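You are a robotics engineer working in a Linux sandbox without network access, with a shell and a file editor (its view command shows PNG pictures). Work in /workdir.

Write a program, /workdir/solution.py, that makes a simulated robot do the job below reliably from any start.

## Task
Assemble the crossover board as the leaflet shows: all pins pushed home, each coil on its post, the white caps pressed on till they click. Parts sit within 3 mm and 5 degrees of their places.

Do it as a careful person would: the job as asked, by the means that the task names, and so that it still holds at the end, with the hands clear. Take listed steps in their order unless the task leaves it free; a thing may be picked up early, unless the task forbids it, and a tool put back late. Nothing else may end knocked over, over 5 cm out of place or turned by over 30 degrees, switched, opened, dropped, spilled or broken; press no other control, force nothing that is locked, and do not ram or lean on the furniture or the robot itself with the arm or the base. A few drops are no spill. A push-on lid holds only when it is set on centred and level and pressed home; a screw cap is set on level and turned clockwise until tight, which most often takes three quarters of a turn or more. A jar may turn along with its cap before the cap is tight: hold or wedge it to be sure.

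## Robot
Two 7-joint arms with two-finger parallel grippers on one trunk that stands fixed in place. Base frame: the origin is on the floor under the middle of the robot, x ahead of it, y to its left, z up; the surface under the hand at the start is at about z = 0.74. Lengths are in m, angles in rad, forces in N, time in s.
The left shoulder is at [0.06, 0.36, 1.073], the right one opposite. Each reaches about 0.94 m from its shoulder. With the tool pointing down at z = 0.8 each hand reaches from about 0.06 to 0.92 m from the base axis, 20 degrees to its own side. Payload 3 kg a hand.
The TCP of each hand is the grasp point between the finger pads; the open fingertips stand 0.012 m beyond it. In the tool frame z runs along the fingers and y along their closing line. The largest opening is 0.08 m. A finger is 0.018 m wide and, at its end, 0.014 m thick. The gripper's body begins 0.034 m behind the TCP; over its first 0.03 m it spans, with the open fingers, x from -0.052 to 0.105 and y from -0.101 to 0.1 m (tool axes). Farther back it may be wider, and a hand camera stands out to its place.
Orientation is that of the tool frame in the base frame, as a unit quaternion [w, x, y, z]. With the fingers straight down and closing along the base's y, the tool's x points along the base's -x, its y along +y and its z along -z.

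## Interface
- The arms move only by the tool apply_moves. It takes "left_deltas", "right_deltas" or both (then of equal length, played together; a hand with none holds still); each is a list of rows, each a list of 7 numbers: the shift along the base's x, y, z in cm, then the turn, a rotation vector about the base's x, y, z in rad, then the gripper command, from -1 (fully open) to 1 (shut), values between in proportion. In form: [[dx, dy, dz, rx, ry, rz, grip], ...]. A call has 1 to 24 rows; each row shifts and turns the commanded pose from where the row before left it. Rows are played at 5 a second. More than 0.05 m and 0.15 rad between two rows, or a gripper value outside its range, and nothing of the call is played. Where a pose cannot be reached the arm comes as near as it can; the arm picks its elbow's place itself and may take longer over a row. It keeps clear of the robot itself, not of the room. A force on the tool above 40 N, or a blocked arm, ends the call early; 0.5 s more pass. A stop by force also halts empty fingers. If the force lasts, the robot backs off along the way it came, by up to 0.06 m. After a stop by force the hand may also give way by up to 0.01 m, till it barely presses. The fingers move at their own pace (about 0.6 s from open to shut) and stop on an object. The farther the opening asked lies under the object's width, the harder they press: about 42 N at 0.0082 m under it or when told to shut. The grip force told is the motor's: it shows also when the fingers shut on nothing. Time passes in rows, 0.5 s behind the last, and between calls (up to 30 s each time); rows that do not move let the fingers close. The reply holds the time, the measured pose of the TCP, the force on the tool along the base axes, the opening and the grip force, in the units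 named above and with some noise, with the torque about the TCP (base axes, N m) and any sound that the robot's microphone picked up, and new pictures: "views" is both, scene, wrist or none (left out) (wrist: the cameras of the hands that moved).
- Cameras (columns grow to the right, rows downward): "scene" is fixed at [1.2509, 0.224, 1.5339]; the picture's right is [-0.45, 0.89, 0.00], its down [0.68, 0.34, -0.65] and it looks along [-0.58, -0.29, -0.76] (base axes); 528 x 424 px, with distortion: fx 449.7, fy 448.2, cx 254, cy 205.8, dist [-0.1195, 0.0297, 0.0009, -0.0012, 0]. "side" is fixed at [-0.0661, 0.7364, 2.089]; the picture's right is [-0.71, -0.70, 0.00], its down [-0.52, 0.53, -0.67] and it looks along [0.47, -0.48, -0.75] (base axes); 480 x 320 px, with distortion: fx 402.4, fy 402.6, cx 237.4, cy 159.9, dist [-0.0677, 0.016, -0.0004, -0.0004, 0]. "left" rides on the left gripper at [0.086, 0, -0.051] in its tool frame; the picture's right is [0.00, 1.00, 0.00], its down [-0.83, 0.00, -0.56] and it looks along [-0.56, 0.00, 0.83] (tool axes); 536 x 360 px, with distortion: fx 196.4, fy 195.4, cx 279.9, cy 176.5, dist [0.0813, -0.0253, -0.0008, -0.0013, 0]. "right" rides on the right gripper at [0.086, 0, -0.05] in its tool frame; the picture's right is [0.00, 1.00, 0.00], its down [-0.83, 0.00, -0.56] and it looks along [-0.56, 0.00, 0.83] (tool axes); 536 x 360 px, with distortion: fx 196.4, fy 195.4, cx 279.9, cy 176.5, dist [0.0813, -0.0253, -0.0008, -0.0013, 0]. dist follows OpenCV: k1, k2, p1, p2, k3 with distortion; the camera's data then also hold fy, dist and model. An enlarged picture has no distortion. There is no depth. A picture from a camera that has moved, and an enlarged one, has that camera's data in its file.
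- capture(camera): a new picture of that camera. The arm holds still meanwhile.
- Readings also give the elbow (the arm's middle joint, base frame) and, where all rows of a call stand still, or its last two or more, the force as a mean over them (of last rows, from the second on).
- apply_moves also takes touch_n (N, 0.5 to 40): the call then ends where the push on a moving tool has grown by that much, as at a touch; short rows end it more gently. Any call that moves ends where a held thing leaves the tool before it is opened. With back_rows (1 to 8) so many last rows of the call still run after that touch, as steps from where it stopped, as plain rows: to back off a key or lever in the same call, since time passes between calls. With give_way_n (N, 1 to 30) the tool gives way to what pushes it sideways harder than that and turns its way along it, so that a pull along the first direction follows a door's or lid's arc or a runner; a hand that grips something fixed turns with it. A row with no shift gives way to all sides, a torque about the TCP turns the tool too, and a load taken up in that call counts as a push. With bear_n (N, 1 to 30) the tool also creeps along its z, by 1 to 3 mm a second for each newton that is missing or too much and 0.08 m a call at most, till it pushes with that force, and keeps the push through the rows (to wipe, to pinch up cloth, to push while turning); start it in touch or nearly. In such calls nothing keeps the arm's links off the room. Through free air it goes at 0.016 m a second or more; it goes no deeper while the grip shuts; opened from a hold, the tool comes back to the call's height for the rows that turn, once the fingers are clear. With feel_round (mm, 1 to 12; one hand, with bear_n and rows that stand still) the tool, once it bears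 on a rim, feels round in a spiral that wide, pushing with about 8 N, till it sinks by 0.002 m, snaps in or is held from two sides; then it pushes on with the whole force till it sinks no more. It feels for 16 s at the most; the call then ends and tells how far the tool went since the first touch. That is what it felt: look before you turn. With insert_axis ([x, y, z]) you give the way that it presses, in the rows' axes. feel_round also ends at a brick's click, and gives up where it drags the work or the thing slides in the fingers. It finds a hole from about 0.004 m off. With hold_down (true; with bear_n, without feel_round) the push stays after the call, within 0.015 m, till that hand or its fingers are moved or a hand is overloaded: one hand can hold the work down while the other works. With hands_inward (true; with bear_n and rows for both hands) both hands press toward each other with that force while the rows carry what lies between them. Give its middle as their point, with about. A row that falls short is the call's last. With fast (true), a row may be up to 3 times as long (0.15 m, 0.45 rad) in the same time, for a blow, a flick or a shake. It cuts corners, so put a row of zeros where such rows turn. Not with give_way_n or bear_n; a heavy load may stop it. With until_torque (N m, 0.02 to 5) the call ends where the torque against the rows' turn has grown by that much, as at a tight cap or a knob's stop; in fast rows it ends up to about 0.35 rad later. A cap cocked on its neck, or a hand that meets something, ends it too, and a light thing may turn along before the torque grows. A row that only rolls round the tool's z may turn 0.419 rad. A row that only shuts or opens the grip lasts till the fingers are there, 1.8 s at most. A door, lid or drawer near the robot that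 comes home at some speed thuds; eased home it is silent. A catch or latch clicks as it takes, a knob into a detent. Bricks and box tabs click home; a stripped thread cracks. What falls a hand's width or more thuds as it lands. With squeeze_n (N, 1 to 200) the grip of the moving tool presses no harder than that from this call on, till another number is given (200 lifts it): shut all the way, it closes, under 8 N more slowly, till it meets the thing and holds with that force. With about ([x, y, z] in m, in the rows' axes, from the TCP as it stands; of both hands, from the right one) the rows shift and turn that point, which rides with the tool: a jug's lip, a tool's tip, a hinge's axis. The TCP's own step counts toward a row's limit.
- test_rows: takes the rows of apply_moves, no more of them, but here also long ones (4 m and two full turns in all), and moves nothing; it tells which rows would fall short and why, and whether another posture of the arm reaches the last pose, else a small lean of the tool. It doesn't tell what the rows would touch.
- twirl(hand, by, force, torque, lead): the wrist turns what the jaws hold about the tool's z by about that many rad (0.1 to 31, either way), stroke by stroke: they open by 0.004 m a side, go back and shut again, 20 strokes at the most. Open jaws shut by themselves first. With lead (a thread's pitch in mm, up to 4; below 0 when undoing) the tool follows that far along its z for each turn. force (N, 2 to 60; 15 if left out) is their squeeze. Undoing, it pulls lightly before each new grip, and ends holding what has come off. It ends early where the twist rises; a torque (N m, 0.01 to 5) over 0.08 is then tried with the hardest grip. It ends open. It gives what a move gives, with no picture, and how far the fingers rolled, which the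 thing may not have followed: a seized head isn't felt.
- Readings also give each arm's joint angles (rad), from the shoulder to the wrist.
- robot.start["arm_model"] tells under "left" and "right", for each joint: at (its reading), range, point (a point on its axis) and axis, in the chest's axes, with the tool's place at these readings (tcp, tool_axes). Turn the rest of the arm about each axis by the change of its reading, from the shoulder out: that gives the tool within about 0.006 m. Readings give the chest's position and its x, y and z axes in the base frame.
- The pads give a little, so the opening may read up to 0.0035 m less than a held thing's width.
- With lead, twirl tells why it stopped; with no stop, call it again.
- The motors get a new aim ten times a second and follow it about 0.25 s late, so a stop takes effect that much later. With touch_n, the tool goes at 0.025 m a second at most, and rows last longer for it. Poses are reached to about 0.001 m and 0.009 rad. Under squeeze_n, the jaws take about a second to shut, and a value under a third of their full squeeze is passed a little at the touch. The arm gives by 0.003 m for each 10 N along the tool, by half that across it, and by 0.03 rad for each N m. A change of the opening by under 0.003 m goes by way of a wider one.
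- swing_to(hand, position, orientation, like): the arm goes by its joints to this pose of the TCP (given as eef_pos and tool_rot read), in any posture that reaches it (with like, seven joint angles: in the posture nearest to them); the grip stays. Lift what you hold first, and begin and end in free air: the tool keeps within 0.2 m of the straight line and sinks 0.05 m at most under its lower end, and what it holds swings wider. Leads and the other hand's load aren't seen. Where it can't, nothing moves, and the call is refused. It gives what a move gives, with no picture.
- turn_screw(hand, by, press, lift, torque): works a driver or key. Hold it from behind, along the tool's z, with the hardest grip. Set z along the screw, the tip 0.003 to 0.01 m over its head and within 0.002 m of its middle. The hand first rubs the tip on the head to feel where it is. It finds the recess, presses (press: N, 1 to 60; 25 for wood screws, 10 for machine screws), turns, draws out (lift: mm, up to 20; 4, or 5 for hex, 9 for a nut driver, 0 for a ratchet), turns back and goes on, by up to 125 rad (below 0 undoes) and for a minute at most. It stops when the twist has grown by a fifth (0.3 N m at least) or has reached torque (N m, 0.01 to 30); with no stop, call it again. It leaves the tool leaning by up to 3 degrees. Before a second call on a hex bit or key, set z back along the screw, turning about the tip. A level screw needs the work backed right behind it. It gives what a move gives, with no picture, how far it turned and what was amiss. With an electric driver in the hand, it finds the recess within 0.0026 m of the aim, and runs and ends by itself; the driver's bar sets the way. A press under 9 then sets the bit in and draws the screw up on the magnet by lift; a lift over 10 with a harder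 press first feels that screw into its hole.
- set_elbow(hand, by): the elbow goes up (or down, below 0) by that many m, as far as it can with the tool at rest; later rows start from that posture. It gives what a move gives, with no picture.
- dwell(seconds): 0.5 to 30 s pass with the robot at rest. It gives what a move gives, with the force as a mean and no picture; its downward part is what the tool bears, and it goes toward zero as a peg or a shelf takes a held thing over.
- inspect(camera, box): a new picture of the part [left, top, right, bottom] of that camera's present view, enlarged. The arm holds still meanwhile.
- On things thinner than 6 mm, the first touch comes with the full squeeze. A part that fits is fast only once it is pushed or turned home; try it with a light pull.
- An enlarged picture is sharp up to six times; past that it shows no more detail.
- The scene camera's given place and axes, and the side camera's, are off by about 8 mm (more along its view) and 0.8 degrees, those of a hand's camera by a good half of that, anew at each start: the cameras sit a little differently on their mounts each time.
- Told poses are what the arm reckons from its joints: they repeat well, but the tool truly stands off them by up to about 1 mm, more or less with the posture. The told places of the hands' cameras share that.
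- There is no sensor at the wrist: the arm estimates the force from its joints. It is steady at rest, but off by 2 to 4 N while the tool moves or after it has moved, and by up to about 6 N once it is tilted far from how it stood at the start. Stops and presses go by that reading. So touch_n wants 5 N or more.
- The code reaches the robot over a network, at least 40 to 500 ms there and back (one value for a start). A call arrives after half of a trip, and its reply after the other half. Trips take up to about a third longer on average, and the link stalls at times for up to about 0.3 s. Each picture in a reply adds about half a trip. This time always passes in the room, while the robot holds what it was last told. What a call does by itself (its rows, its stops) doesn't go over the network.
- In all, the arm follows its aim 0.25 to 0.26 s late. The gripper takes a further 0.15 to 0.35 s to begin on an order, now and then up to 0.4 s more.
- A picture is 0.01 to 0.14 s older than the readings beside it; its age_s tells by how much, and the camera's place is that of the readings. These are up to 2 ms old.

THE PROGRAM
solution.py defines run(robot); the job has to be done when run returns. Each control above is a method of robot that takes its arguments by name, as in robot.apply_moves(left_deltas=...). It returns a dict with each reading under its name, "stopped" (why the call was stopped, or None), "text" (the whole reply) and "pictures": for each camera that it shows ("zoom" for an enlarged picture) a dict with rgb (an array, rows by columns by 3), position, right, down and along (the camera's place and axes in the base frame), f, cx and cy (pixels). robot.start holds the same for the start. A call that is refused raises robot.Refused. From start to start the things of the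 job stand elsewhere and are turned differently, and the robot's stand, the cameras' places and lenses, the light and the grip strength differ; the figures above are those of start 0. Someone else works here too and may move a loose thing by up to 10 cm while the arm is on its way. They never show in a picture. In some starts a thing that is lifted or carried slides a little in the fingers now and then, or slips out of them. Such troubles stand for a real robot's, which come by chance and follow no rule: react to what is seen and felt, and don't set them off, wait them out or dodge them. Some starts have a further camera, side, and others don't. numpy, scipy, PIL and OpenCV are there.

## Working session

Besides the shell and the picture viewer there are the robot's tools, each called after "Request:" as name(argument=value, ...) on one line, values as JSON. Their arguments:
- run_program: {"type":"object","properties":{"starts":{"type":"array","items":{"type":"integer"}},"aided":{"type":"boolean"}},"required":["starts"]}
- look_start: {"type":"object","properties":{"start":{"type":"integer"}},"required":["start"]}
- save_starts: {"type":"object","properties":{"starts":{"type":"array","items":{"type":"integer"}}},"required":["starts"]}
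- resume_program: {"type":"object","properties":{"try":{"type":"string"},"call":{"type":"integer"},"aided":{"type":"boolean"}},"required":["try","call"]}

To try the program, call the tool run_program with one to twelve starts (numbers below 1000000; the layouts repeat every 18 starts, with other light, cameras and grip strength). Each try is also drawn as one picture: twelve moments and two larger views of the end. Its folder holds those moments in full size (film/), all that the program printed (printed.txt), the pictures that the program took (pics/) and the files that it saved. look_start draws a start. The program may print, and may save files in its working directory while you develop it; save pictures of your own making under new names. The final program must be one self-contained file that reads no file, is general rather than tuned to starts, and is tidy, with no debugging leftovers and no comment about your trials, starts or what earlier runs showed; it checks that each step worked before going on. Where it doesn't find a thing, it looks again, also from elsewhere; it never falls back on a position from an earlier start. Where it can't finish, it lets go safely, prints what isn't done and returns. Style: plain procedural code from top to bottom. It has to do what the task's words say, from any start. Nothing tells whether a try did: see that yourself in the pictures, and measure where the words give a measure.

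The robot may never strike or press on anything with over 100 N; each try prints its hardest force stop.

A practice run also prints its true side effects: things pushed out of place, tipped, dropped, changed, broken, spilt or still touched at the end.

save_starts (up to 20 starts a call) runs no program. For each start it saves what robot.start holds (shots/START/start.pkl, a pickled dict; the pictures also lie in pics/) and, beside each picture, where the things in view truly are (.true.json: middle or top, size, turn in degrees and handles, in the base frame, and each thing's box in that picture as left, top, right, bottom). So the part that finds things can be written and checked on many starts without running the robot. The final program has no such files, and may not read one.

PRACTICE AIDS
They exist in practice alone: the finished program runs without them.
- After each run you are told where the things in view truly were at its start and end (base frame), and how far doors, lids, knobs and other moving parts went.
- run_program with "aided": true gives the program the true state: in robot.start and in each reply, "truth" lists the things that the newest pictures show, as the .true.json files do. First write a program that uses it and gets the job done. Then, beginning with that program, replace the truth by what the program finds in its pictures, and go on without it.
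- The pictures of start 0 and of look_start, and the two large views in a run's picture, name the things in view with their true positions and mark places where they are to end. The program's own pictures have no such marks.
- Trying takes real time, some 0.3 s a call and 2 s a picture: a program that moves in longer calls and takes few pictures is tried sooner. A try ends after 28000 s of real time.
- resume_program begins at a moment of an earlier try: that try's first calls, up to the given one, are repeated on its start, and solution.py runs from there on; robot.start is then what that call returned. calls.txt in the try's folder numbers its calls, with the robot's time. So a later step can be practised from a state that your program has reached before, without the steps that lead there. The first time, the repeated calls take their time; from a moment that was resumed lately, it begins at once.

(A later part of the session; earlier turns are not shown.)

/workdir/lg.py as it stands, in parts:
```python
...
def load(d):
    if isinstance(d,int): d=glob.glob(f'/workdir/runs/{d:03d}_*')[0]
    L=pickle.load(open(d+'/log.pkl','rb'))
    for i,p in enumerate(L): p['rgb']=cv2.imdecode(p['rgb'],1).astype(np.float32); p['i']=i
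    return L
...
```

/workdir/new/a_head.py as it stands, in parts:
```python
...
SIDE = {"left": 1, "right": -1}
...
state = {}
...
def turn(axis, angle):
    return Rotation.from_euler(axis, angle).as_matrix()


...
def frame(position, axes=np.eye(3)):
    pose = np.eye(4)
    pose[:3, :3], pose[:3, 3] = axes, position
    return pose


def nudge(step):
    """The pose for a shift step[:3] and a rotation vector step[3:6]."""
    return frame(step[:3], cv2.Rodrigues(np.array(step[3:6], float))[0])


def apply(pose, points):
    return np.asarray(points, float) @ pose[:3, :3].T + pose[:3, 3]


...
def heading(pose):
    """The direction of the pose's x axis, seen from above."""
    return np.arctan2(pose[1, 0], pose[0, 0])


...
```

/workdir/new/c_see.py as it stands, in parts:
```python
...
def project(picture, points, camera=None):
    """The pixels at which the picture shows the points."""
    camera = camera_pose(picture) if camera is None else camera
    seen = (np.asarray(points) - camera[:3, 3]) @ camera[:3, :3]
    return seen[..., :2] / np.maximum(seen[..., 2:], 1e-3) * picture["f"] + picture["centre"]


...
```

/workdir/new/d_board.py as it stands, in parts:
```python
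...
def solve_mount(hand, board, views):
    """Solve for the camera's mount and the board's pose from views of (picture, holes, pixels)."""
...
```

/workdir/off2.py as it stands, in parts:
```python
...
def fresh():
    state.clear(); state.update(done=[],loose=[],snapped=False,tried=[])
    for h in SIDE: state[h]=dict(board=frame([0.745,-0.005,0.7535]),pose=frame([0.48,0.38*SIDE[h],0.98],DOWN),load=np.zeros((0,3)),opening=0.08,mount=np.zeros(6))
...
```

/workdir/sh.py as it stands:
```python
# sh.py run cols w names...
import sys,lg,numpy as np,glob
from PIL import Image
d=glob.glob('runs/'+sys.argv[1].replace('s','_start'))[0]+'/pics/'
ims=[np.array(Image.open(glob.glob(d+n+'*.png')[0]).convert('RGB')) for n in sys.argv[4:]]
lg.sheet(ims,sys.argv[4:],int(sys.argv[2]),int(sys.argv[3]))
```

```bash
cd /workdir && sed -n 110,190p new/b_move.py; ls runs/035_start331/pics/*zoom.png | head -9; python sh.py 035s331 3 520 007 013 019 025 029 034 2>&1 | tail -1
```

```text
        if swings[count - 1] > 0.04 and not options:
            tuck_elbow(hand)
        rows = rows[count:]
    return True


def stride(start, end):
    """The shift and rotation vector from one pose to another."""
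    return np.r_[end[:3, 3] - start[:3, 3], rotvec(end[:3, :3] @ start[:3, :3].T)]


def move(hand, *poses, step=0.035, rest=1, **options):
    """Go through the poses in straight lines."""
    arm = state[hand]
    if np.linalg.norm(rotvec(arm["aim"] @ arm["pose"][:3, :3].T)) > 0.02:
        arm["aim"] = arm["pose"][:3, :3]
    rows = []
    for start, end in zip((frame(arm["pose"][:3, 3], arm["aim"]), *poses), poses):
        row = stride(start, end)
        count = int(max(np.linalg.norm(row[:3]) / step, np.linalg.norm(row[3:]) / 0.12)) + 1
        rows += [row / count] * count
    arm["aim"] = poses[-1][:3, :3]
    return play(hand, rows + [np.zeros(6)] * rest, **options)


def shift(hand, by, step, **options):
    """Shift the commanded pose in rows no longer than step."""
    count = int(np.linalg.norm(by) / step) + 1
    return play(hand, [np.r_[by, 0, 0, 0] / count] * count, **options)


def arrive(hand, *poses, tolerance=0.0007, **options):
    """Go through the poses and trim the last one by the readings; returns whether the hand got there."""
    free = move(hand, *poses, **options)
    for trims_left in (3, 2, 1, 0):
        off = (poses[-1] - tool(hand))[:3, 3]
        if not free or not trims_left or not tolerance < np.linalg.norm(off) < 0.01:
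            return free and np.linalg.norm(off) < max(tolerance, 0.003)
        free = shift(hand, 0.7 * off, 0.02)


def set_fingers(hand, opening):
    state[hand]["opening"] = min(opening, OPEN)
    play(hand, [np.zeros(6)] * 4)


def route(hand, start, end):
    """Poses that lead up from start and across to above end, with the hand and its load clear of all things."""
    way, twists = [start, end], twist(hand, np.array([start, end]))
    if np.ptp(twists) > 2.2:
        halfway = (start + end)[:3, 3] / 2
        way.insert(1, frame(halfway, hand_axes(bearing(hand, halfway) - SIDE[hand] * twists.mean())))
    crossing = []
    for a, b in zip(way, way[1:]):
        for row in np.outer(np.linspace(0, 1, 13), stride(a, b)):
            crossing.append(at_height(frame(a[:3, 3] + row[:3], nudge(row)[:3, :3] @ a[:3, :3]), 0.0))
    ground = np.maximum(heights(hand, 0.008), table(hand) + 0.05)
    level = 0.008 - headroom(ground, np.array(crossing), np.vstack([hand_points(OPEN), state[hand]["load"]])).min()
    return [at_height(pose, max(pose[2, 3], level)) for pose in way]


def travel(hand, pose, **options):
    """Go to the pose over all things; returns whether the hand got there."""
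    return arrive(hand, *route(hand, tool(hand), pose), pose, **options)


def rise(hand):
    """Go straight up till the hand and its load are above all things."""
    return move(hand, route(hand, tool(hand), tool(hand))[0], step=0.012, rest=0)


def can_follow(hand, poses):
    """Whether the arm could go through the poses."""
    make_way(hand)
    rows = [stride(start, end) for start, end in zip([tool(hand)] + poses, poses)]
    try:
        return "every row is in reach" in state["robot"].test_rows(**as_deltas(hand, rows))["text"]
    except state["robot"].Refused:
        return False


runs/035_start331/pics/003_zoom.png
runs/035_start331/pics/007_zoom.png
runs/035_start331/pics/013_zoom.png
runs/035_start331/pics/019_zoom.png
runs/035_start331/pics/025_zoom.png
runs/035_start331/pics/029_zoom.png
runs/035_start331/pics/033_zoom.png
runs/035_start331/pics/040_zoom.png
runs/035_start331/pics/051_zoom.png
IndexError: list index out of range
```

```bash
cd /workdir && python sh.py 035s331 3 520 007 013 019 025 029 033 2>&1 | tail -1; cat runs/035_start331/pics/013_zoom.json; sed -n 1,45p runs/035_start331/calls.txt | tr '\n' ';'
```

```text
{"position": [0.5752, 0.0437, 0.9012], "right": [0.0545, 0.9674, -0.2476], "down": [0.6601, 0.1511, 0.7359], "along": [0.7493, -0.2035, -0.6302], "f": 356.0, "cx": 232.2, "cy": 235.4, "age_s": 0.05}1 1.9 s apply_moves;2 4.6 s apply_moves;3 4.8 s inspect;4 6.7 s apply_moves;5 8.1 s apply_moves;6 8.3 s inspect;7 9.8 s apply_moves;8 11.0 s apply_moves;9 12.2 s apply_moves;10 13.5 s apply_moves;11 13.8 s inspect;12 15.1 s apply_moves;13 16.2 s apply_moves;14 17.3 s apply_moves;15 18.6 s apply_moves;16 18.9 s inspect;17 20.4 s apply_moves;18 21.5 s apply_moves;19 22.6 s apply_moves;20 24.2 s apply_moves;21 24.4 s inspect;22 26.7 s apply_moves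;23 28.0 s apply_moves;24 28.2 s inspect;25 30.1 s apply_moves;26 31.6 s apply_moves;27 32.9 s set_elbow;28 33.1 s inspect;29 34.6 s apply_moves;30 35.8 s apply_moves;31 36.9 s apply_moves;32 38.3 s apply_moves;33 38.5 s inspect;34 41.6 s apply_moves;35 42.8 s apply_moves;36 44.0 s apply_moves;37 45.2 s apply_moves;38 46.6 s apply_moves;39 48.3 s apply_moves;40 51.0 s apply_moves;41 53.0 s apply_moves;42 53.2 s inspect;43 54.7 s apply_moves;44 55.8 s apply_moves;45 57.1 s apply_moves;
```

View /workdir/pics/m.png

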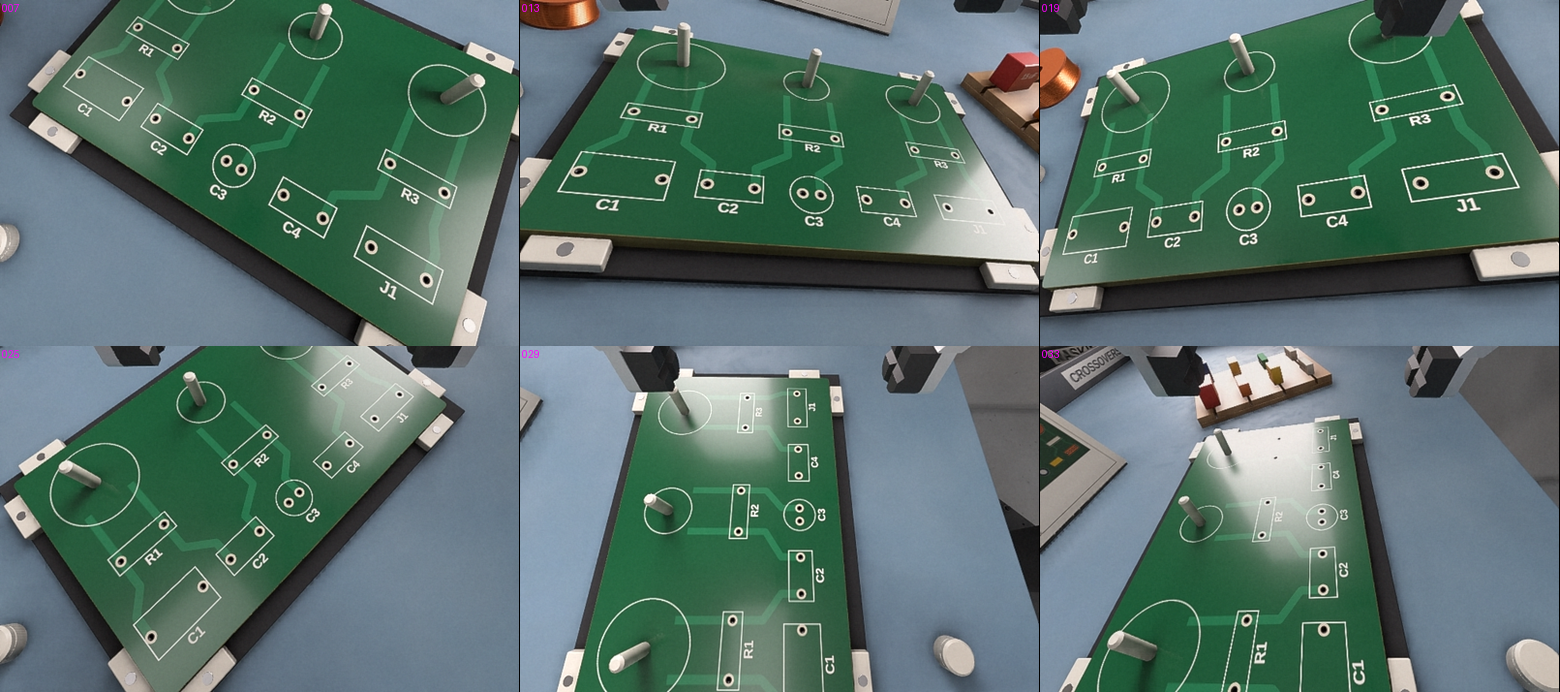

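```bash
cd /workdir && cat > t42.py <<'E'
from off2 import *
C=pickle.load(open('cal.pkl','rb'))
v=C['runs/035_start331']['left']; board=frame([0.745,-0.005,0.7535])
for k in range(-1,6):
    fresh(); w=[x for i,x in enumerate(v) if i!=k]
    b,miss=solve_mount('left',board,w)
    print(k,round(np.degrees(heading(b)),2),round(miss,2),(state['left']['mount']*1000).round(1),(b[:3,3]*1000).round(1))
    if k>=0:
        p,holes,px=v[k]; e=project(p,apply(b,holes))-px; print('    left-out',e.mean(0).round(2),e.std(0).round(2),len(holes))
        if miss<0.25: print(np.c_[holes[:,:2]*1000,px,e].round(1))
E
python t42.py
```

```text
-1 3.03 0.51 [ -3.2   3.6   2.5   6.   15.1 -41.2] [743.1  -2.4 753.2]
0 3.28 0.47 [ -4.1   2.7   2.7   7.2  20.7 -44.5] [742.6  -1.5 752.3]
    left-out [2.4  1.99] [0.76 0.56] 16
1 1.94 0.39 [ -1.6   3.7   2.1   4.9   5.2 -25. ] [743.1  -3.4 753.6]
    left-out [-2.9  -2.29] [0.45 1.01] 16
2 3.05 0.56 [ -2.2   3.1   2.7   3.7  11.1 -42.6] [743.3  -2.5 753. ]
    left-out [-0.61  0.23] [0.47 0.43] 16
3 3.64 0.67 [ -4.3   4.8   2.5  11.4  22.2 -48. ] [743.2  -1.9 753.5]
    left-out [-0.26  0.24] [0.27 0.73] 16
4 3.73 0.42 [ -3.9   4.4   2.3   6.7  21.1 -51.6] [743.6  -1.9 753.8]
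    left-out [ 1.99 -1.27] [0.34 0.7 ] 15
5 2.22 0.43 [ -2.4   2.2   2.2   1.5   9.2 -29.3] [742.5  -2.9 753.2]
    left-out [-1.48  0.98] [0.28 0.5 ] 15
```

```bash
cd /workdir && cat > t43.py <<'E'
from off2 import *
C=pickle.load(open('cal.pkl','rb'))
board=frame([0.745,-0.005,0.7535])
def per_view(v,h,b):
    out=[]
    for p,holes,px in v:
        f=least_squares(lambda x:(project(p,apply(b,holes),p['told']@nudge(x))-px).ravel(),np.zeros(6),x_scale=0.001,loss='soft_l1',f_scale=0.5)
        out.append(np.r_[f.x*1000,np.median(np.abs(f.fun))])
    return np.array(out)
np.set_printoptions(suppress=True,linewidth=200)
for d in ['runs/035_start331','runs/035_start330','runs/035_start332']:
    for h in SIDE:
        fresh(); b,_=solve_mount('right',board,C[d]['right'])
        print(d,h); print(per_view(C[d][h],h,b).round(2))
E
python t43.py; ls runs/035_start331; cat runs/035_start331/printed.txt | head
```

```text
runs/035_start331 left
[[ -0.6    3.97   2.91  -2.97 -14.27  10.62   0.09]
 [ -0.13   3.76   3.19   2.51 -18.88  11.9    0.04]
 [  0.52   4.29   3.68  -6.06 -12.66   9.1    0.04]
 [  2.53   5.31   2.39   3.96  -9.99  11.92   0.04]
 [  3.95   4.59   1.5    8.81 -11.81  12.97   0.07]
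 [  4.26   3.91   2.26   2.94 -20.67  11.12   0.06]]
runs/035_start331 right
[[ 2.47  2.57  3.49  1.38 -1.57  3.53  0.05]
 [ 3.1   1.56  3.23 -2.68 -3.4   0.9   0.04]
 [ 2.78  2.88  3.69  3.4  -3.06  2.6   0.05]
 [ 2.78  2.12  3.48 -0.8  -3.28  3.98  0.06]
 [ 3.6   2.16  3.52  0.03 -7.    1.36  0.05]
 [ 3.55  2.18  3.7   0.06 -5.85 -0.66  0.03]]
runs/035_start330 left
[[-1.74 -2.16 -1.26  5.55  0.94 15.96  0.08]
 [ 0.11 -1.26  0.42  8.56 -0.56 12.57  0.04]
 [ 0.28 -2.29 -0.32  3.2   1.52 13.27  0.05]
 [ 1.63 -2.01 -1.7   8.25  1.08 13.4   0.06]
 [ 0.96 -4.09 -2.41  4.71  5.99 15.81  0.07]
 [ 3.58 -3.65 -2.07  4.53 -5.25  9.32  0.05]]
runs/035_start330 right
[[ 0.82  3.7  -1.57  3.61 -3.46  6.93  0.05]
 [ 1.6   2.68 -1.15  0.18 -4.9   4.25  0.04]
 [ 0.99  4.32 -1.33  5.94 -3.28  4.83  0.05]
 [ 0.91  3.39 -1.45  2.15 -2.54  7.16  0.07]
 [ 0.94  3.31 -1.7   1.77 -3.37  6.55  0.05]
 [ 1.47  3.11 -1.31  1.85 -4.94  5.13  0.03]]
runs/035_start332 left
[[ -1.44   1.17   1.07   1.9   -2.15  12.26   0.09]
 [ -0.76   2.88   2.61   7.95  -8.15   8.44   0.03]
 [ -0.45   1.85   1.33  -1.98  -3.82   9.44   0.04]
 [  0.32   4.34   1.92   7.76  -4.82   9.5    0.04]
 [  1.5    4.72   1.68   7.64  -7.33   9.01   0.07]
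 [  3.04   3.65   2.41   3.85 -15.98   3.83   0.04]]
runs/035_start332 right
[[ 2.39  2.44 -2.15  2.01 -0.15  1.75  0.04]
 [ 3.31  0.64 -2.28 -4.34 -3.42 -1.24  0.04]
 [ 2.64  2.4  -1.89  3.98 -1.4  -0.04  0.05]
 [ 2.43  1.19 -2.2  -2.99 -0.64  2.58  0.07]
 [ 3.11  0.82 -2.51 -4.5  -3.89  0.84  0.05]
 [ 3.73  1.31 -2.14 -3.01 -5.73 -2.03  0.03]]
calls.txt
film
film.png
pics
printed.txt
solution.py
Stopped: there is no way to get at the cap where it is. Not done: cap on the large coil.
```

```bash
cd /workdir && cat > t44.py <<'E'
from off2 import *
np.set_printoptions(suppress=True,linewidth=200)
C=pickle.load(open('cal.pkl','rb'))
board=frame([0.745,-0.005,0.7535])
def solve(views,w,fs=0.5):
    sig=np.array([.003,.003,.005,.007,.007,.007])
    def misses(x):
        pose = frame(x[6:9], turn("z", x[9]))
        return np.concatenate([(project(picture, apply(pose, holes), picture["told"] @ nudge(x)) - pixels).ravel()
                               for picture, holes, pixels in views])
    def prior(x):   # quadratic even under the robust loss
        return np.repeat(w*x[:6]/sig/10,100)
    guess=np.r_[np.zeros(6),board[:3,3],0]
    f=least_squares(lambda x:np.r_[misses(x),prior(x)],guess,loss='soft_l1',f_scale=fs,x_scale=0.001)
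    return f.x,np.median(np.abs(misses(f.x)))
for w in (0,1,2,3,5,8):
    X=[];M=[];N=[]
    for d,v in C.items():
        for h in v:
            x,m=solve(v[h],w); X.append(x); M.append(m); N.append((d[-12:],h))
    X=np.array(X)*1000; i=N.index(('035_start331','left'))
    print(w,'sd',X.std(0).round(2),'head max',np.sort(np.abs(X[:,9]))[-4:].round(1),'miss',np.percentile(M,[50,95,100]).round(2)); print('     331',X[i].round(1),round(M[i],2))
E
python t44.py
```

```text
0 sd [2.68 2.9  5.37 5.33 5.41 7.18 0.7  0.79 0.46 7.  ] head max [15.4 18.6 20.2 52.8] miss [0.14 0.22 0.51]
     331 [ -3.2   3.6   2.5   6.   15.1 -41.2 743.1  -2.4 753.2  52.8] 0.51
1 sd [2.53 2.79 5.35 4.57 3.92 4.56 0.7  0.77 0.45 4.72] head max [10. 12. 15. 26.] miss [0.14 0.23 0.58]
     331 [ -1.2   2.6   2.5   2.1   1.9 -18.4 742.9  -3.5 753.1  26. ] 0.58
2 sd [2.4  2.65 5.32 3.53 2.9  2.51 0.7  0.78 0.46 4.48] head max [11.1 11.1 11.9 13.6] miss [0.15 0.24 0.64]
     331 [ -0.9   2.    2.6  -0.1  -1.6  -6.8 742.8  -4.  752.9  13.6] 0.64
3 sd [2.35 2.59 5.27 2.9  2.4  1.5  0.7  0.78 0.47 4.81] head max [11.5 11.5 12.9 14. ] miss [0.17 0.26 0.65]
     331 [ -1.    1.8   2.6  -0.9  -1.6  -3.3 742.7  -4.1 752.9  10.2] 0.65
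5 sd [2.34 2.57 5.14 2.26 1.87 0.69 0.7  0.78 0.51 5.15] head max [12.4 12.9 13.6 16. ] miss [0.19 0.28 0.63]
     331 [ -1.    1.6   2.5  -1.3  -1.4  -1.3 742.6  -4.1 752.9   8.5] 0.63
8 sd [2.36 2.55 4.9  1.69 1.44 0.34 0.71 0.79 0.67 5.31] head max [12.7 13.4 13.9 16.6] miss [0.22 0.34 0.74]
     331 [ -1.    1.5   2.3  -1.3  -1.1  -0.6 742.6  -4.  752.9   8.3] 0.74
```

```bash
cd /workdir && ls runs/035_start331/pics | grep zoom.png | tail -14 | tr '\n' ' '; ls runs/035_start331/film; tail -5 runs/035_start331/calls.txt; python sh.py 035s331 4 400 $(ls runs/035_start331/pics | grep zoom.png | sed 's/_zoom.png//' | sort -n | tail -12)
```

```text
909_zoom.png 912_zoom.png 916_zoom.png 920_zoom.png 925_zoom.png 931_zoom.png 936_zoom.png 942_zoom.png 953_zoom.png 959_zoom.png 974_zoom.png 981_zoom.png 986_zoom.png 998_zoom.png 00_0s.png
01_68s.png
02_118s.png
03_233s.png
04_450s.png
05_617s.png
06_880s.png
07_1085s.png
08_1513s.png
09_2063s.png
10_2287s.png
11_2603s.png
1351 2590.1 s apply_moves
1352 2590.3 s inspect
1353 2598.9 s apply_moves
1354 2601.1 s apply_moves
1355 2603.2 s apply_moves
```

View /workdir/pics/m.png

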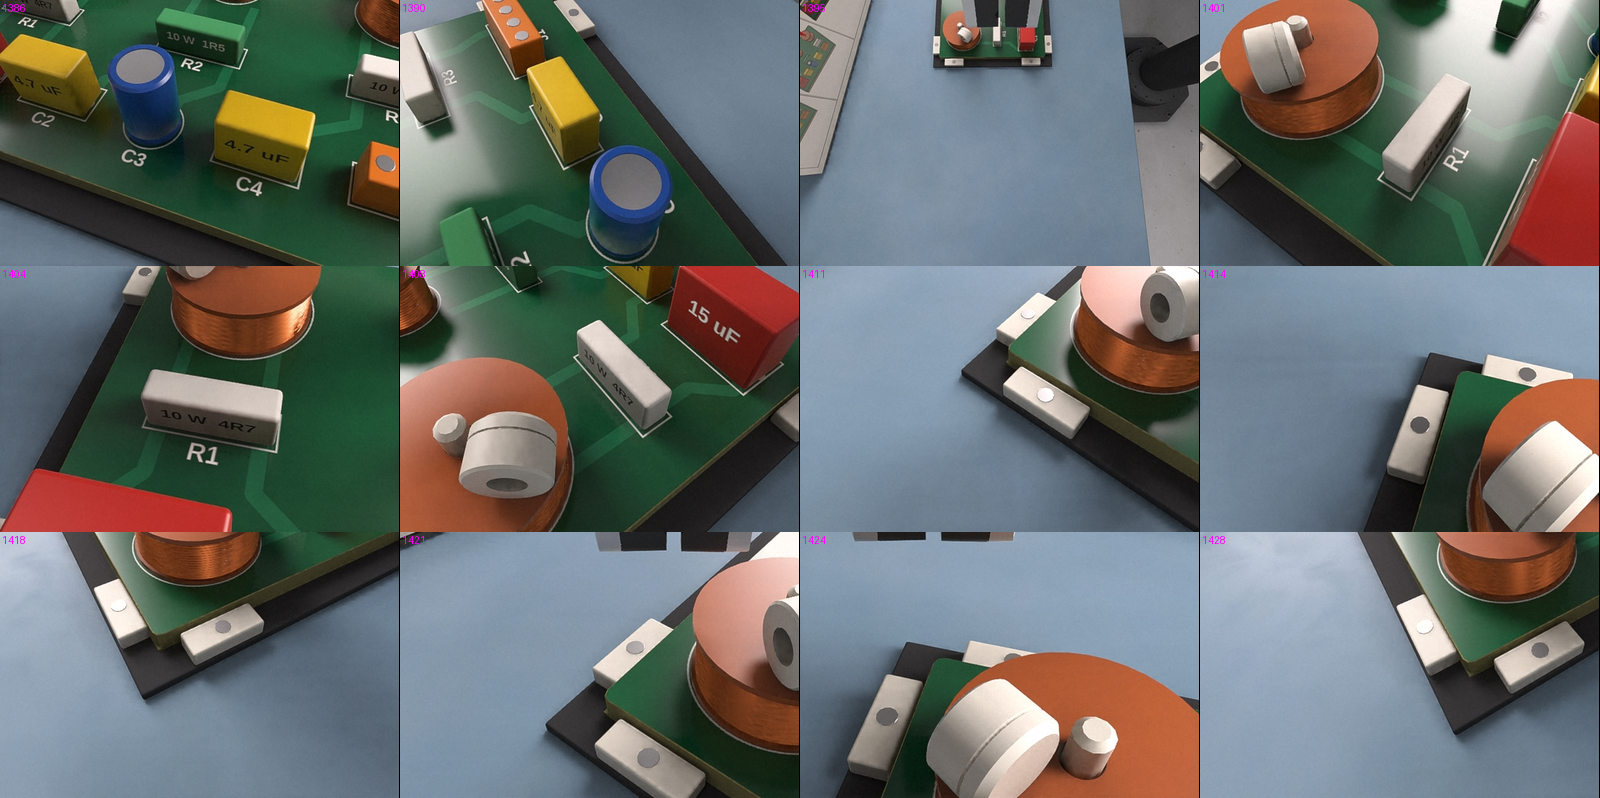

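```bash
cd /workdir && cat new/e_find.py new/f_plan.py
```

```text
# ---------------------------------------------------------------- finding the loose parts

def needed(kind):
    """How many parts of this kind are still to be placed."""
    return sum(STEPS[step][0] == kind for step in STEPS if step not in state["done"])


def forget(*things):
    state["loose"] = [other for other in state["loose"] if not any(other is thing for thing in things)]


def on_block(point):
    return "block" in state and within(state["block"], np.array(SIZE["kitting block"][:2]) / 2, point)


def block_top(hand):
    return table(hand) + SIZE["kitting block"][2]


def in_groove(point):
    across = apply(np.linalg.inv(state["block"]), point)[1] if on_block(point) else np.inf
    return np.abs(across - np.array(GROOVES)).min() < 0.004


def stood(position, yaw):
    """An upright pose with that yaw or its opposite, whichever is nearer to the way the board's slots run."""
    return frame(position, turn("z", yaw % np.pi))


def spot_block(picture):
    """Note the kitting block's pose, if the picture shows all of it."""
    hand, kind = picture["hand"], "kitting block"
    for blob in sorted(blobs(picture, kind), key=lambda blob: cv2.contourArea(blob[:, :2].copy()))[-1:]:
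        place = cast(picture, blob_middle(blob), table(hand))
        fits = [fit_blobs(kind, stood(place, yaw), [(picture, blob)], STANDING) for yaw in (0.0, 0.8, 1.6, 2.4)]
        pose, miss = min(fits, key=lambda fit: fit[1])
        debug("block", np.round(pose[:2, 3], 4), np.degrees(heading(pose)).round(1), round(miss * 1000, 1))
        pose, share = fit_edges(kind, pose, [picture], STANDING, 0.006)
        debug("blockfit", np.round(pose[:2, 3], 4), np.degrees(heading(pose)).round(1), round(share, 2))
        if miss < 0.008 and share > 0.6:
            state["block"] = stood(pose[:3, 3], heading(pose))


def spot_leaflet(picture, centre, half):
    """Note where the leaflet's foot is and how far it reaches to this hand's side."""
    hand = picture["hand"]
    white, places = plan_view(picture, colour_mask(picture, "cap"), centre, half, CELL)
    white[places[..., 0] < state[hand]["board"][0, 3] + HOLDER[0] + 0.005] = 0
    for operation, radius in ((cv2.MORPH_OPEN, 0.002), (cv2.MORPH_CLOSE, 0.008), (cv2.MORPH_OPEN, 0.014)):
        white = cv2.morphologyEx(white, operation, disc(radius / CELL))
    if white.any():
        x, y, _ = places[white > 0].T
        state[hand]["leaflet"] = x.min(), SIDE[hand] * (SIDE[hand] * y[x < x.min() + 0.03]).max()
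        debug("leaflet", hand, np.round(state[hand]["leaflet"], 3))


def could_be(picture, kind, blob):
    """Whether the blob is about as large as the part could look."""
    pixel = pixel_size(picture, cast(picture, blob_middle(blob), TABLE + 0.02))
    size = pixel * np.array(cv2.minAreaRect(blob[:, :2].copy())[1])
    return size.min() > 0.4 * min(SIZE[kind]) and 0.45 * max(SIZE[kind]) < size.max() < max(SIZE[kind]) + 0.07


def known_things(hand, things):
    """The kind and pose of all that is fixed, and of those of the things that are known for sure."""
    known = fixed_things(hand) + [(thing["kind"], thing["pose"]) for thing in things if thing["sure"]]
    return known + [("silver disc", pose @ frame(0.033 * UP)) for kind, pose in known if kind == "blue capacitor"]


def covered(picture, blob, known):
    """Whether the blob's middle lies on one of the known things."""
    column, row = blob_middle(blob).astype(int)
    return fill(picture, [apply(pose, corners(kind)) for kind, pose in known])[row, column] > 0


def enclosed(point, known):
    """Whether the point is well inside one of the known things, a post aside."""
    return any((np.abs((point - middle(kind, pose)) @ pose[:3, :3]) < 0.4 * np.array(SIZE[kind])).all()
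               for kind, pose in known if kind != "post")


def sight(picture, kind, guess, radius):
    """Look for an upright part round the guess; returns the thing, with how sure that is."""
    top = raised(guess, SIZE[kind][2] - SLICE)
    pose, share = max(fit_standing(kind, guess, picture, radius), fit_standing(kind + " top", top, picture, radius),
                      key=lambda fit: fit[1])
    pose, place = at_height(pose, guess[2, 3]), pose[:3, 3]
    steady = in_groove(place) if kind in PITCH else not within(state[picture["hand"]]["board"], HOLDER, place)
    sure = share if steady and share > (0.65 if kind in PITCH else 0.85) else 0.0
    return {"kind": kind, "pose": pose if sure else guess, "sure": sure, "share": share}


def standing_at(picture, kind, blob):
    """The pose of an upright part that would be seen at the blob, standing on whatever is there."""
    levels, waist = table(picture["hand"]) + 0.002 * np.arange(25, -1, -1), 0.6 * SIZE[kind][2]
    places = cast(picture, blob_middle(blob), levels[:, None] + waist) - waist * UP
    landed = heights(picture["hand"], 0.0)[tuple(cells(places).T)] > levels - 0.001
    return stood(places[landed.argmax()], heading(state["block"]) if "block" in state else np.pi / 2)


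def take_stock(picture, centre, half):
    """Renew what is known of the loose things round centre; returns those that are in the picture."""
    hand = picture["hand"]
    foot, end = state[hand].get("leaflet", (np.inf, 0.0))
    before = [thing for thing in state["loose"] if within(frame(centre), half, thing["pose"][:3, 3])]
    forget(*before)
    things = [sight(picture, thing["kind"], thing["pose"], 0.004) for thing in before
              if thing["sure"] and tilt(thing["pose"]) < 0.01]
    things = [thing for thing in things if thing["sure"] > 0.8]
    known = known_things(hand, things + state["loose"])
    sights = [(sight(picture, kind, standing_at(picture, kind, blob), 0.01), blob)
              for kind in filter(needed, SIZE) for blob in blobs(picture, kind, known) if could_be(picture, kind, blob)]
    for thing, blob in sorted(sights, key=lambda pair: (-pair[0]["sure"], -pair[0]["share"])):
        kind, place, known = thing["kind"], thing["pose"][:3, 3], known_things(hand, things)
        if covered(picture, blob, known) or enclosed(middle(kind, thing["pose"]), known):
            thing["sure"] = 0.0
        found = sum(other["kind"] == kind and other["sure"] > 0 for other in state["loose"] + things)
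        missing = found < needed(kind) and all("gain" in state[side] for side in SIDE)
        on_leaflet = place[0] > foot and SIDE[hand] * (end - place[1]) > -0.03
        if (thing["sure"] or missing) and within(frame(centre), half, place) and not on_leaflet:
            things.append(thing)
    state["loose"] += things
    debug_things(picture, things)
    return things


def survey(hand):
    """Look down on this hand's side of the table."""
    centre, half = np.array([0.73, 0.23 if hand == "left" else -0.27, table(hand)]), (0.24, 0.19)
    make_way(hand)
    state[hand]["opening"] = 0.004
    picture = look_from(hand, hand_axes(-SIDE[hand] * np.pi / 2, -0.42), 0.33, centre, half)
    if "gain" not in state[hand]:
        balance_colours(picture, centre, half)
        spot_leaflet(picture, centre, half)
    spot_block(picture)
    return take_stock(picture, centre, half)


def scout(hand, place):
    """Look down on the table round the place."""
    centre = np.array([place[0], place[1], table(hand)])
    make_way(hand)
    state[hand]["opening"] = 0.004
    picture = look_from(hand, hand_axes(bearing(hand, centre), -0.3), 0.27, centre, 0.13)
    spot_block(picture)
    return take_stock(picture, centre, 0.13)


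def mark_contrast(picture, kind, pose):
    """How plainly the picture shows the part's underside (its pins, or a cap's hollow) where the pose has it."""
    view = camera_pose(picture)[:3, 3] - pose[:3, 3]
    facing = -view @ pose[:3, 2] / np.linalg.norm(view)
    if facing < (0.25 if kind == "cap" else -0.3):
        return None
    if kind == "cap":
        marks, aside = apply(pose, [[0.0, 0.0, 0.0]]), 0.0075
    else:
        marks, aside = apply(pose, np.vstack([pins(kind) * [1, 1, share] for share in (0.55, 0.7, 0.85)])), 0.0022
    across = np.cross(view, pose[:3, 2])
    across *= aside / np.linalg.norm(across)
    shade = sample(tones(picture), project(picture, marks[:, None] + np.outer([-1, 0, 1], across)))
    return np.linalg.norm(shade[:, [0, 2]] - shade[:, 1:2], axis=2).min(1).mean()


def right_way_round(kind, pose, pictures):
    """Of the poses with the same silhouette, the one that has the part's underside where it is seen."""
    flipped = pose @ frame(SIZE[kind][2] * UP, turn("x", np.pi))
    ends = sorted([pose, flipped], key=tilt)
    if kind in COILS:
        return ends[0]
    options = ends
    if has_hidden_pins(kind):                 # if they can't be seen, it leans on both: their row is level
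        options = [end @ frame(np.zeros(3), turn("z", level_angle(end) + roll))
                   for end in ends for roll in np.radians(np.arange(0, 180, 4))]
    unseen, scores = 0.28 if tilt(ends[0]) < 0.1 and in_groove(ends[0][:3, 3]) else 0.14, []
    for option in options:
        contrasts = [mark_contrast(picture, kind, option) for picture in pictures]
        scores.append(np.median([contrast for contrast in contrasts if contrast is not None] or [unseen]))
    debug("ends", kind, np.round([max(scores[:len(scores)//2]), max(scores[len(scores)//2:])], 3), np.round([tilt(e) for e in ends], 2))
    return options[int(np.argmax(scores))]


def fit_anyhow(kind, centre, pictures, views):
    """Fit the part on each of its faces and at a slant, from its blobs on; returns the best pose and its share."""
    fits = []
    for tip in [np.eye(3), turn("x", np.pi / 2), turn("y", np.pi / 2)][:2 if is_round(kind) else 3]:
        guesses = [frame(centre, turn("z", yaw) @ tip) @ frame(-SIZE[kind][2] / 2 * UP) for yaw in (0.0, 0.8, 1.6, 2.4)]
        for freedom, bonus in ((LEVEL, 0.08), (ANYHOW, 0.0)):
            pose, _ = min((fit_blobs(kind, guess, views, freedom) for guess in guesses), key=lambda fit: fit[1])
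            pose = best_shift(kind, pose, pictures, 0.0012, *[(way, -0.005, 0.005) for way in np.eye(3)])
            fits.append((*fit_edges(kind, pose, pictures, freedom), bonus))
    return max(fits, key=lambda fit: fit[1] + fit[2])[:2]


def examine(hand, thing, swings):
    """Look at the thing closely from three sides to learn how it lies; returns whether it is that kind of part."""
    kind, centre = thing["kind"], middle(thing["kind"], thing["pose"])
    known, pictures, views = known_things(hand, [other for other in state["loose"] if other is not thing]), [], []
    for swing in swings:
        axes = hand_axes(bearing(hand, centre) - SIDE[hand] * swing, 0.1)
        picture = look_from(hand, axes, 0.14, centre - 0.02 * UP, max(SIZE[kind]) / 2 + 0.02, 0.04)
        pictures.append(picture)
        near = [blob for blob in blobs(picture, kind, known) if could_be(picture, kind, blob)]
        if near:
            views.append((picture, min(near, key=lambda blob: apart(blob_middle(blob), project(picture, centre)))))
    if len(views) < 2:
        return False
    pose, share = fit_anyhow(kind, centre, pictures, views)
    if share < 0.75 and len(views) == 3:      # glare or a neighbour may have spoilt one of the blobs
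        fits = [fit_anyhow(kind, centre, pictures, views[:k] + views[k + 1:]) for k in range(3)]
        pose, share = max([(pose, share)] + fits, key=lambda fit: fit[1])
    pose = right_way_round(kind, pose, pictures)
    if tilt(pose) < 0.1:
        yaw = heading(state["block"]) if is_round(kind) and on_block(centre) else heading(pose)
        pose = stood(middle(kind, pose) - SIZE[kind][2] / 2 * UP, yaw)
    ground = heights(hand, 0.0, thing)[tuple(cells(middle(kind, pose)))]
    if abs(ground - lowest(kind, pose)) < 0.0025:
        pose = raised(pose, ground - lowest(kind, pose))
    debug_examined(pictures, kind, pose, share)
    if share < 0.55 or enclosed(middle(kind, pose), fixed_things(hand)):
        return False
    thing.update(pose=pose, sure=share, examined=True)
    return True


def find(kind, last_seen):
    """A loose part of this kind; given last_seen, the one that went missing there rather than another that is known."""
    own = "right" if kind in PITCH else "left"
    searches = [(own, None), (own, (0.72, 0.0)), (OTHER[own], None), (own, (0.58, 0.0)), (OTHER[own], (0.72, 0.0))]
    searches += [(hand, (x, y * SIDE[hand])) for hand in (own, OTHER[own]) for x in (0.62, 0.84) for y in (0.2, 0.42)]
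    others = []
    if kind in PITCH and "block" in state:
        searches.insert(1, (own, state["block"][:2, 3]))
    if last_seen is not None:
        searches.insert(0, (own if last_seen[1] * SIDE[own] > -0.06 else OTHER[own], last_seen))
        others = [thing["pose"][:3, 3] for thing in state["loose"] if thing["kind"] == kind and thing["sure"]]
    for count, (hand, place) in enumerate(searches):
        things = [thing for thing in (survey(hand) if place is None else scout(hand, place))
                  if thing["kind"] == kind and all(apart(thing["pose"][:3, 3], other) > 0.01 for other in others)]
        origin = SHOULDER[hand] if last_seen is None else last_seen
        for thing in sorted(things, key=lambda thing: (last_seen is None and not thing["sure"],
                                                       apart(thing["pose"][:3, 3], origin) - 0.1 * thing["share"])):
            swings = np.array([0.3, -0.9, 1.5]) + 0.3 * (count % 3)
            if (thing["sure"] and last_seen is None) or examine(hand, thing, swings):
                forget(*[other for other in state["loose"]
                         if not other["sure"] and COLOUR[other["kind"]] == COLOUR[kind]])
                return thing
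            if not thing["sure"]:
                forget(thing)
    raise Failed(f"no {kind} was found")


# ---------------------------------------------------------------- choosing a grip and a goal

LEANS, RISES = np.radians(np.arange(-54, 46, 3)), (0.0, 0.003, 0.006, 0.010, 0.015, 0.021)
ALL_ROUND = np.radians(np.arange(0, 360, 15))
PAD = np.array([[x, 0.0, z] for x in np.arange(-8, 9, 2) for z in np.arange(-5, 12, 2)]) / 1000
ROOMY, TIGHT, RELEASE = 0.010, 0.004, 0.008  # by how much the fingers stand wider than the part
HANDY = np.array([0.59, -0.03])               # in front of the board, where both hands reach with ease


def span(kind, axis):
    """The part's width between fingers that close along that axis of it, on its pins if they don't fit between them."""
    return SIZE[kind][axis] + PIN * (axis == 2 and PITCH.get(kind, 1.0) < 0.02)


def grips(kind, pose, axis):
    """The tool poses that close the fingers along that axis of the part, with a cost for each."""
    face = np.array(SIZE[kind]) / 2
    centre = middle(kind, pose) - (span(kind, axis) / 2 - face[axis]) * pose[:3, 2]
    closings = np.outer([1, -1], np.eye(3)[axis])
    if is_round(kind):
        face[:2] = 0.7 * face[0] if axis == 2 else 0.003
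        closings = closings if axis == 2 else turn("z", level_angle(pose) + ALL_ROUND[:, None])[..., 0]
    sideways = 0.003 * (np.arange(-2, 3) if is_round(kind) and abs(pose[2, 2]) > 0.99 else np.arange(-5, 6))
    lean, along, up = (values.ravel() for values in np.meshgrid(LEANS, sideways, RISES))
    tips = lowest(kind, pose) - centre[2] + 0.0025 + 0.012 * np.cos(lean) + 0.009 * np.abs(np.sin(lean))
    local = np.tile(np.eye(4), (len(lean), 1, 1))
    local[:, :3, :3], local[:, 0, 3], local[:, 2, 3] = turn("y", -lean[:, None]) @ DOWN, along, tips + up
    poses, costs = [np.zeros((0, 4, 4))], [np.zeros(0)]
    for x, y, z in closings @ pose[:3, :3].T:
        if abs(z) < 0.4:
            poses.append(frame(centre, turn("z", np.arctan2(-x, y)) @ turn("x", np.arcsin(z))) @ local)
            costs.append(1.5 * np.abs(lean) + 40 * np.abs(along) + 80 * up + 5 * abs(z) + (axis == 2))
    poses, costs = np.concatenate(poses), np.concatenate(costs)
    inside = np.linalg.inv(frame(centre, pose[:3, :3])) @ poses
    face[axis] = face[axis] if is_round(kind) and axis < 2 else 1.0
    hold = (np.abs(PAD @ inside[:, :3, :3].transpose(0, 2, 1) + inside[:, None, :3, 3]) <= face).all(2).sum(1)
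    poses, costs = poses[hold >= 7], (costs + 15 / np.maximum(hold, 1))[hold >= 7]
    deepest = ((apply(pose, solid(kind)) - poses[:, None, :3, 3]) * poses[:, None, :3, 2]).sum(2).min(1)
    return poses[deepest > -0.031], costs[deepest > -0.031]


def feasible(hand, poses):
    """Whether the arm can take these poses without standing far out to its side or meeting the other arm."""
    twists, outboard = twist(hand, poses), SIDE[hand] * (wrist(poses) - SHOULDER[hand])[..., 1]
    return (reaches(hand, poses) & (twists > -1.8) & (twists < 3.3) & (wrist_bend(hand, poses) > -0.45)
            & (outboard < 0.12) & (SIDE[hand] * poses[..., 1, 3] > -0.2) & (np.abs(poses[..., 2, 1]) < 0.4))


def alike(poses, pose):
    """Which of the poses are turned nearly as the one is."""
    return np.abs(poses[:, :3, :3] - pose[:3, :3]).max((1, 2)) < 0.08


def spun(pose, angles):
    """The pose turned about the vertical through its origin by each of the angles."""
    return np.array([frame(pose[:3, 3], turn("z", angle) @ pose[:3, :3]) for angle in angles])


def resting(kind, axes, spot):
    """The pose with these axes that rests on the spot."""
    pose = frame(spot, axes) @ frame(-SIZE[kind][2] / 2 * UP)
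    return raised(pose, spot[2] - apply(pose, solid(kind))[:, 2].min())


def seat_goals(hand, thing, step):
    """The part's home. Like every goal, it is a choice of poses and by how much the part may be tipped when let go."""
    if has_hidden_pins(thing["kind"]) and tilt(thing["pose"]) > 0.1:
        return []                             # a groove has to line up its pins first
    return [(spun(seat(hand, step), [0.0] if thing["kind"] in PITCH else ALL_ROUND), 0.0)]


def free_spots(hand, thing, spots, level):
    """The best few of the spots where the part has room on that level."""
    at = cells(spots)
    ground = heights(hand, max(SIZE[thing["kind"]]) / 2 + 0.008, thing)
    free = spots[(ground[at[:, 0], at[:, 1]] < level + 0.002) & (apart(spots.T, thing["pose"][:3, 3]) > 0.02)]
    return [np.r_[spot[:2], level] for spot in sorted(free, key=lambda spot: apart(spot, HANDY))[:14]]


def table_spots(hand, thing):
    spots = np.array([[x, y, 0.0] for x in np.arange(0.57, 0.80, 0.03) for y in np.arange(-0.43, 0.43, 0.05)])
    return free_spots(hand, thing, spots, table(hand))


def standing_goals(hand, thing, step):
    """Places where the part can stand: the block's grooves for one with pins, else the table."""
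    if thing["kind"] not in PITCH:
        return [(spun(frame(spot), ALL_ROUND), 0.35) for spot in table_spots(hand, thing)]
    if "block" not in state:
        return []
    spots = apply(state["block"], [[x, y, 0.0] for x in (-0.04, 0.0, 0.04) for y in GROOVES])
    return [(spun(frame(spot, state["block"][:3, :3]), [0.0] if tilt(thing["pose"]) < 0.1 else [0.0, np.pi]), 0.2)
            for spot in free_spots(hand, thing, spots, block_top(hand))]


def lying_goals(hand, thing, step):
    """Places where the part can lie so that a hand has room to take it nearly from its top, and so stand it up."""
    kind, pose, goals = thing["kind"], thing["pose"], []
    taker, level = "right" if kind in PITCH else hand, level_angle(pose) if is_round(kind) else 0.0
    ground, points = heights(taker, 0.008, thing), hand_points(SIZE[kind][0] + ROOMY)
    for spot in table_spots(hand, thing) if tilt(pose) > 0.5 else []:
        takes = spun(frame(spot + 0.017 * UP, hand_axes(0.0, -0.85)), ALL_ROUND)
        good = feasible(taker, takes) & (headroom(ground, takes, points) > 0)
        poses = [resting(kind, turn("z", yaw) @ turn("y", np.pi / 2) @ turn("z", roll - level), spot)
                 for yaw in ALL_ROUND[good & np.roll(good, 1) & np.roll(good, -1)] for roll in (np.pi / 2, -np.pi / 2)]
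        goals += [(np.array(poses), 0.2 if kind == "cap" else 0.5)] if poses else []
    return goals


def open_goals(hand, thing, step):
    """Places on the open table, for the part as it lies."""
    return [(np.array([resting(thing["kind"], turn("z", yaw) @ thing["pose"][:3, :3], spot) for yaw in ALL_ROUND]), 0.5)
            for spot in table_spots(hand, thing)]


def picks_for(hand, thing, axis, leeway):
    """The grips along that axis which this hand has the reach and the room for, with their costs."""
    points = hand_points(span(thing["kind"], axis) + leeway)
    picks, costs = grips(thing["kind"], thing["pose"], axis)
    good = feasible(hand, picks)
    good[good] = headroom(heights(hand, (leeway - TIGHT) / 3, thing), picks[good], points) > 0.15 * leeway
    picks, costs = picks[good], costs[good]
    repeats = sum(alike(picks, tried) for tried in state["tried"] if apart(tried[:3, 3], thing["pose"][:3, 3]) < 0.03)
    cramped = headroom(heights(hand, 0.7 * leeway, thing), picks, points) < 0
    return picks, costs + 0.2 * cramped + 0.4 * repeats ** 2 + 0.08 * (twist(hand, picks) - 0.6) ** 2


def choose(hand, thing, goals, axis, leeway):
    """The cheapest grip that takes the thing to the first goal it can: (cost, hand, grip, goal), or None."""
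    kind, part = thing["kind"], thing["pose"]
    picks, costs = picks_for(hand, thing, axis, leeway)
    ground, points = heights(hand, 0.002, thing), hand_points(span(kind, axis) + RELEASE)
    holds, tests = np.linalg.inv(picks) @ part, 0
    for poses, slack in goals if len(picks) else []:
        tips = np.array([0.0] if slack == 0 or tilt(part) < 0.1 else [0.0, slack / 2, slack, -slack / 2, -slack])
        tipped = np.repeat(holds[:, None], len(tips), 1)
        tipped[..., :3, :3] = turn("y", tips[:, None]) @ tipped[..., :3, :3]
        downward = np.einsum("ptk,gk->ptg", tipped[..., 2, :3], -poses[:, 2, :3])
        which, tip, goal = np.nonzero(downward > np.cos(0.96 if slack else 0.5))
        ends = poses[goal] @ np.linalg.inv(tipped)[which, tip]
        lean = np.arccos(np.clip(-ends[:, 2, 2], -1, 1))
        total = costs[which] + 1.5 * lean + 2 * np.abs(tips[tip]) + 0.08 * (twist(hand, ends) - 0.6) ** 2
        order = np.flatnonzero(feasible(hand, ends))
        order = order[np.argsort(total[order])][:3000]
        order = order[headroom(ground, ends[order], points) > 0.0015]
        while len(order) and tests < 12:
            start, end, hold = picks[which[order[0]]], ends[order[0]], holds[which[order[0]]]
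            if can_follow(hand, route(hand, tool(hand), start) + [start] + route(hand, start, end) + [end]):
                lift = lowest(kind, poses[0]) - lowest(kind, end @ hold)
                return total[order[0]], hand, np.linalg.inv(hold), raised(end @ hold, lift)
            order, tests = order[~(alike(picks[which[order]], start) & alike(ends[order], end))], tests + 1
            if tests % 3 == 0:
                break
    return None


def plan(step, thing):
    """How to bring the thing home, or nearer to that: hand, grip, leeway, goal and whether that is home; else None."""
    kind, nearer = thing["kind"], "right" if thing["pose"][1, 3] < 0 else "left"
    for aims, leeway in [(seat_goals, ROOMY), (standing_goals, ROOMY), (lying_goals, ROOMY),
                         (open_goals, ROOMY), (open_goals, TIGHT)]:
        choices = []
        for hand in (nearer, OTHER[nearer]):
            for axis in (1, 2) if is_round(kind) else (1, 0, 2):
                if all(cost > 2.0 for cost, *_ in choices):
                    choice = choose(hand, thing, aims(hand, thing, step), axis, leeway)
                    choices += [choice] if choice else []
        if choices:
            _, hand, grip, goal = min(choices, key=lambda choice: choice[0])
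            debug_plan(hand, thing, grip, goal, choices, aims, leeway)
            state["tried"].append(thing["pose"] @ grip)
            return hand, grip, leeway, goal, aims is seat_goals
    return None


def plan_drag(thing):
    """How shut fingertips can drag the thing by its top toward more room; returns the hand, its pose and the shift."""
    centre, body = middle(thing["kind"], thing["pose"]), apply(thing["pose"], corners(thing["kind"]))
    top, points, choices = np.r_[centre[:2], body[:, 2].max() + 0.012], hand_points(0.0), []
    for hand in SIDE:
        ground, walls = heights(hand, 0.0, thing), heights(hand, 0.002, thing)
        crowding = cv2.blur(ground, (31, 31))
        for way in turn("z", ALL_ROUND[:, None])[..., 0]:
            path = np.array([frame(length * way) for length in (0.0, 0.008, 0.016, 0.024)])
            if headroom(ground, path[1:], 0.7 * body + 0.3 * centre).min() <= 0:
                continue
            for ahead in (0.0, 0.006, 0.012):
                tips = spun(frame(top + ahead * way, DOWN), ALL_ROUND)
                good = feasible(hand, tips) & np.all([headroom(walls, stop @ tips, points) > 0.001 for stop in path], 0)
                cost = crowding[tuple(cells(top + 0.024 * way))] + 0.1 * ahead
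                choices += [(cost + 0.0005 * (twist(hand, tip) - 0.6) ** 2, hand, tip, 0.024 * way)
                            for tip in tips[good]]
    if not choices:
        raise Failed(f"there is no way to get at the {thing['kind']} where it is")
    debug("drag", [np.round(x, 3) if k != 1 else x for k, x in enumerate(min(choices, key=lambda choice: choice[0]))][1::2], len(choices))
    return min(choices, key=lambda choice: choice[0])[1:]
```

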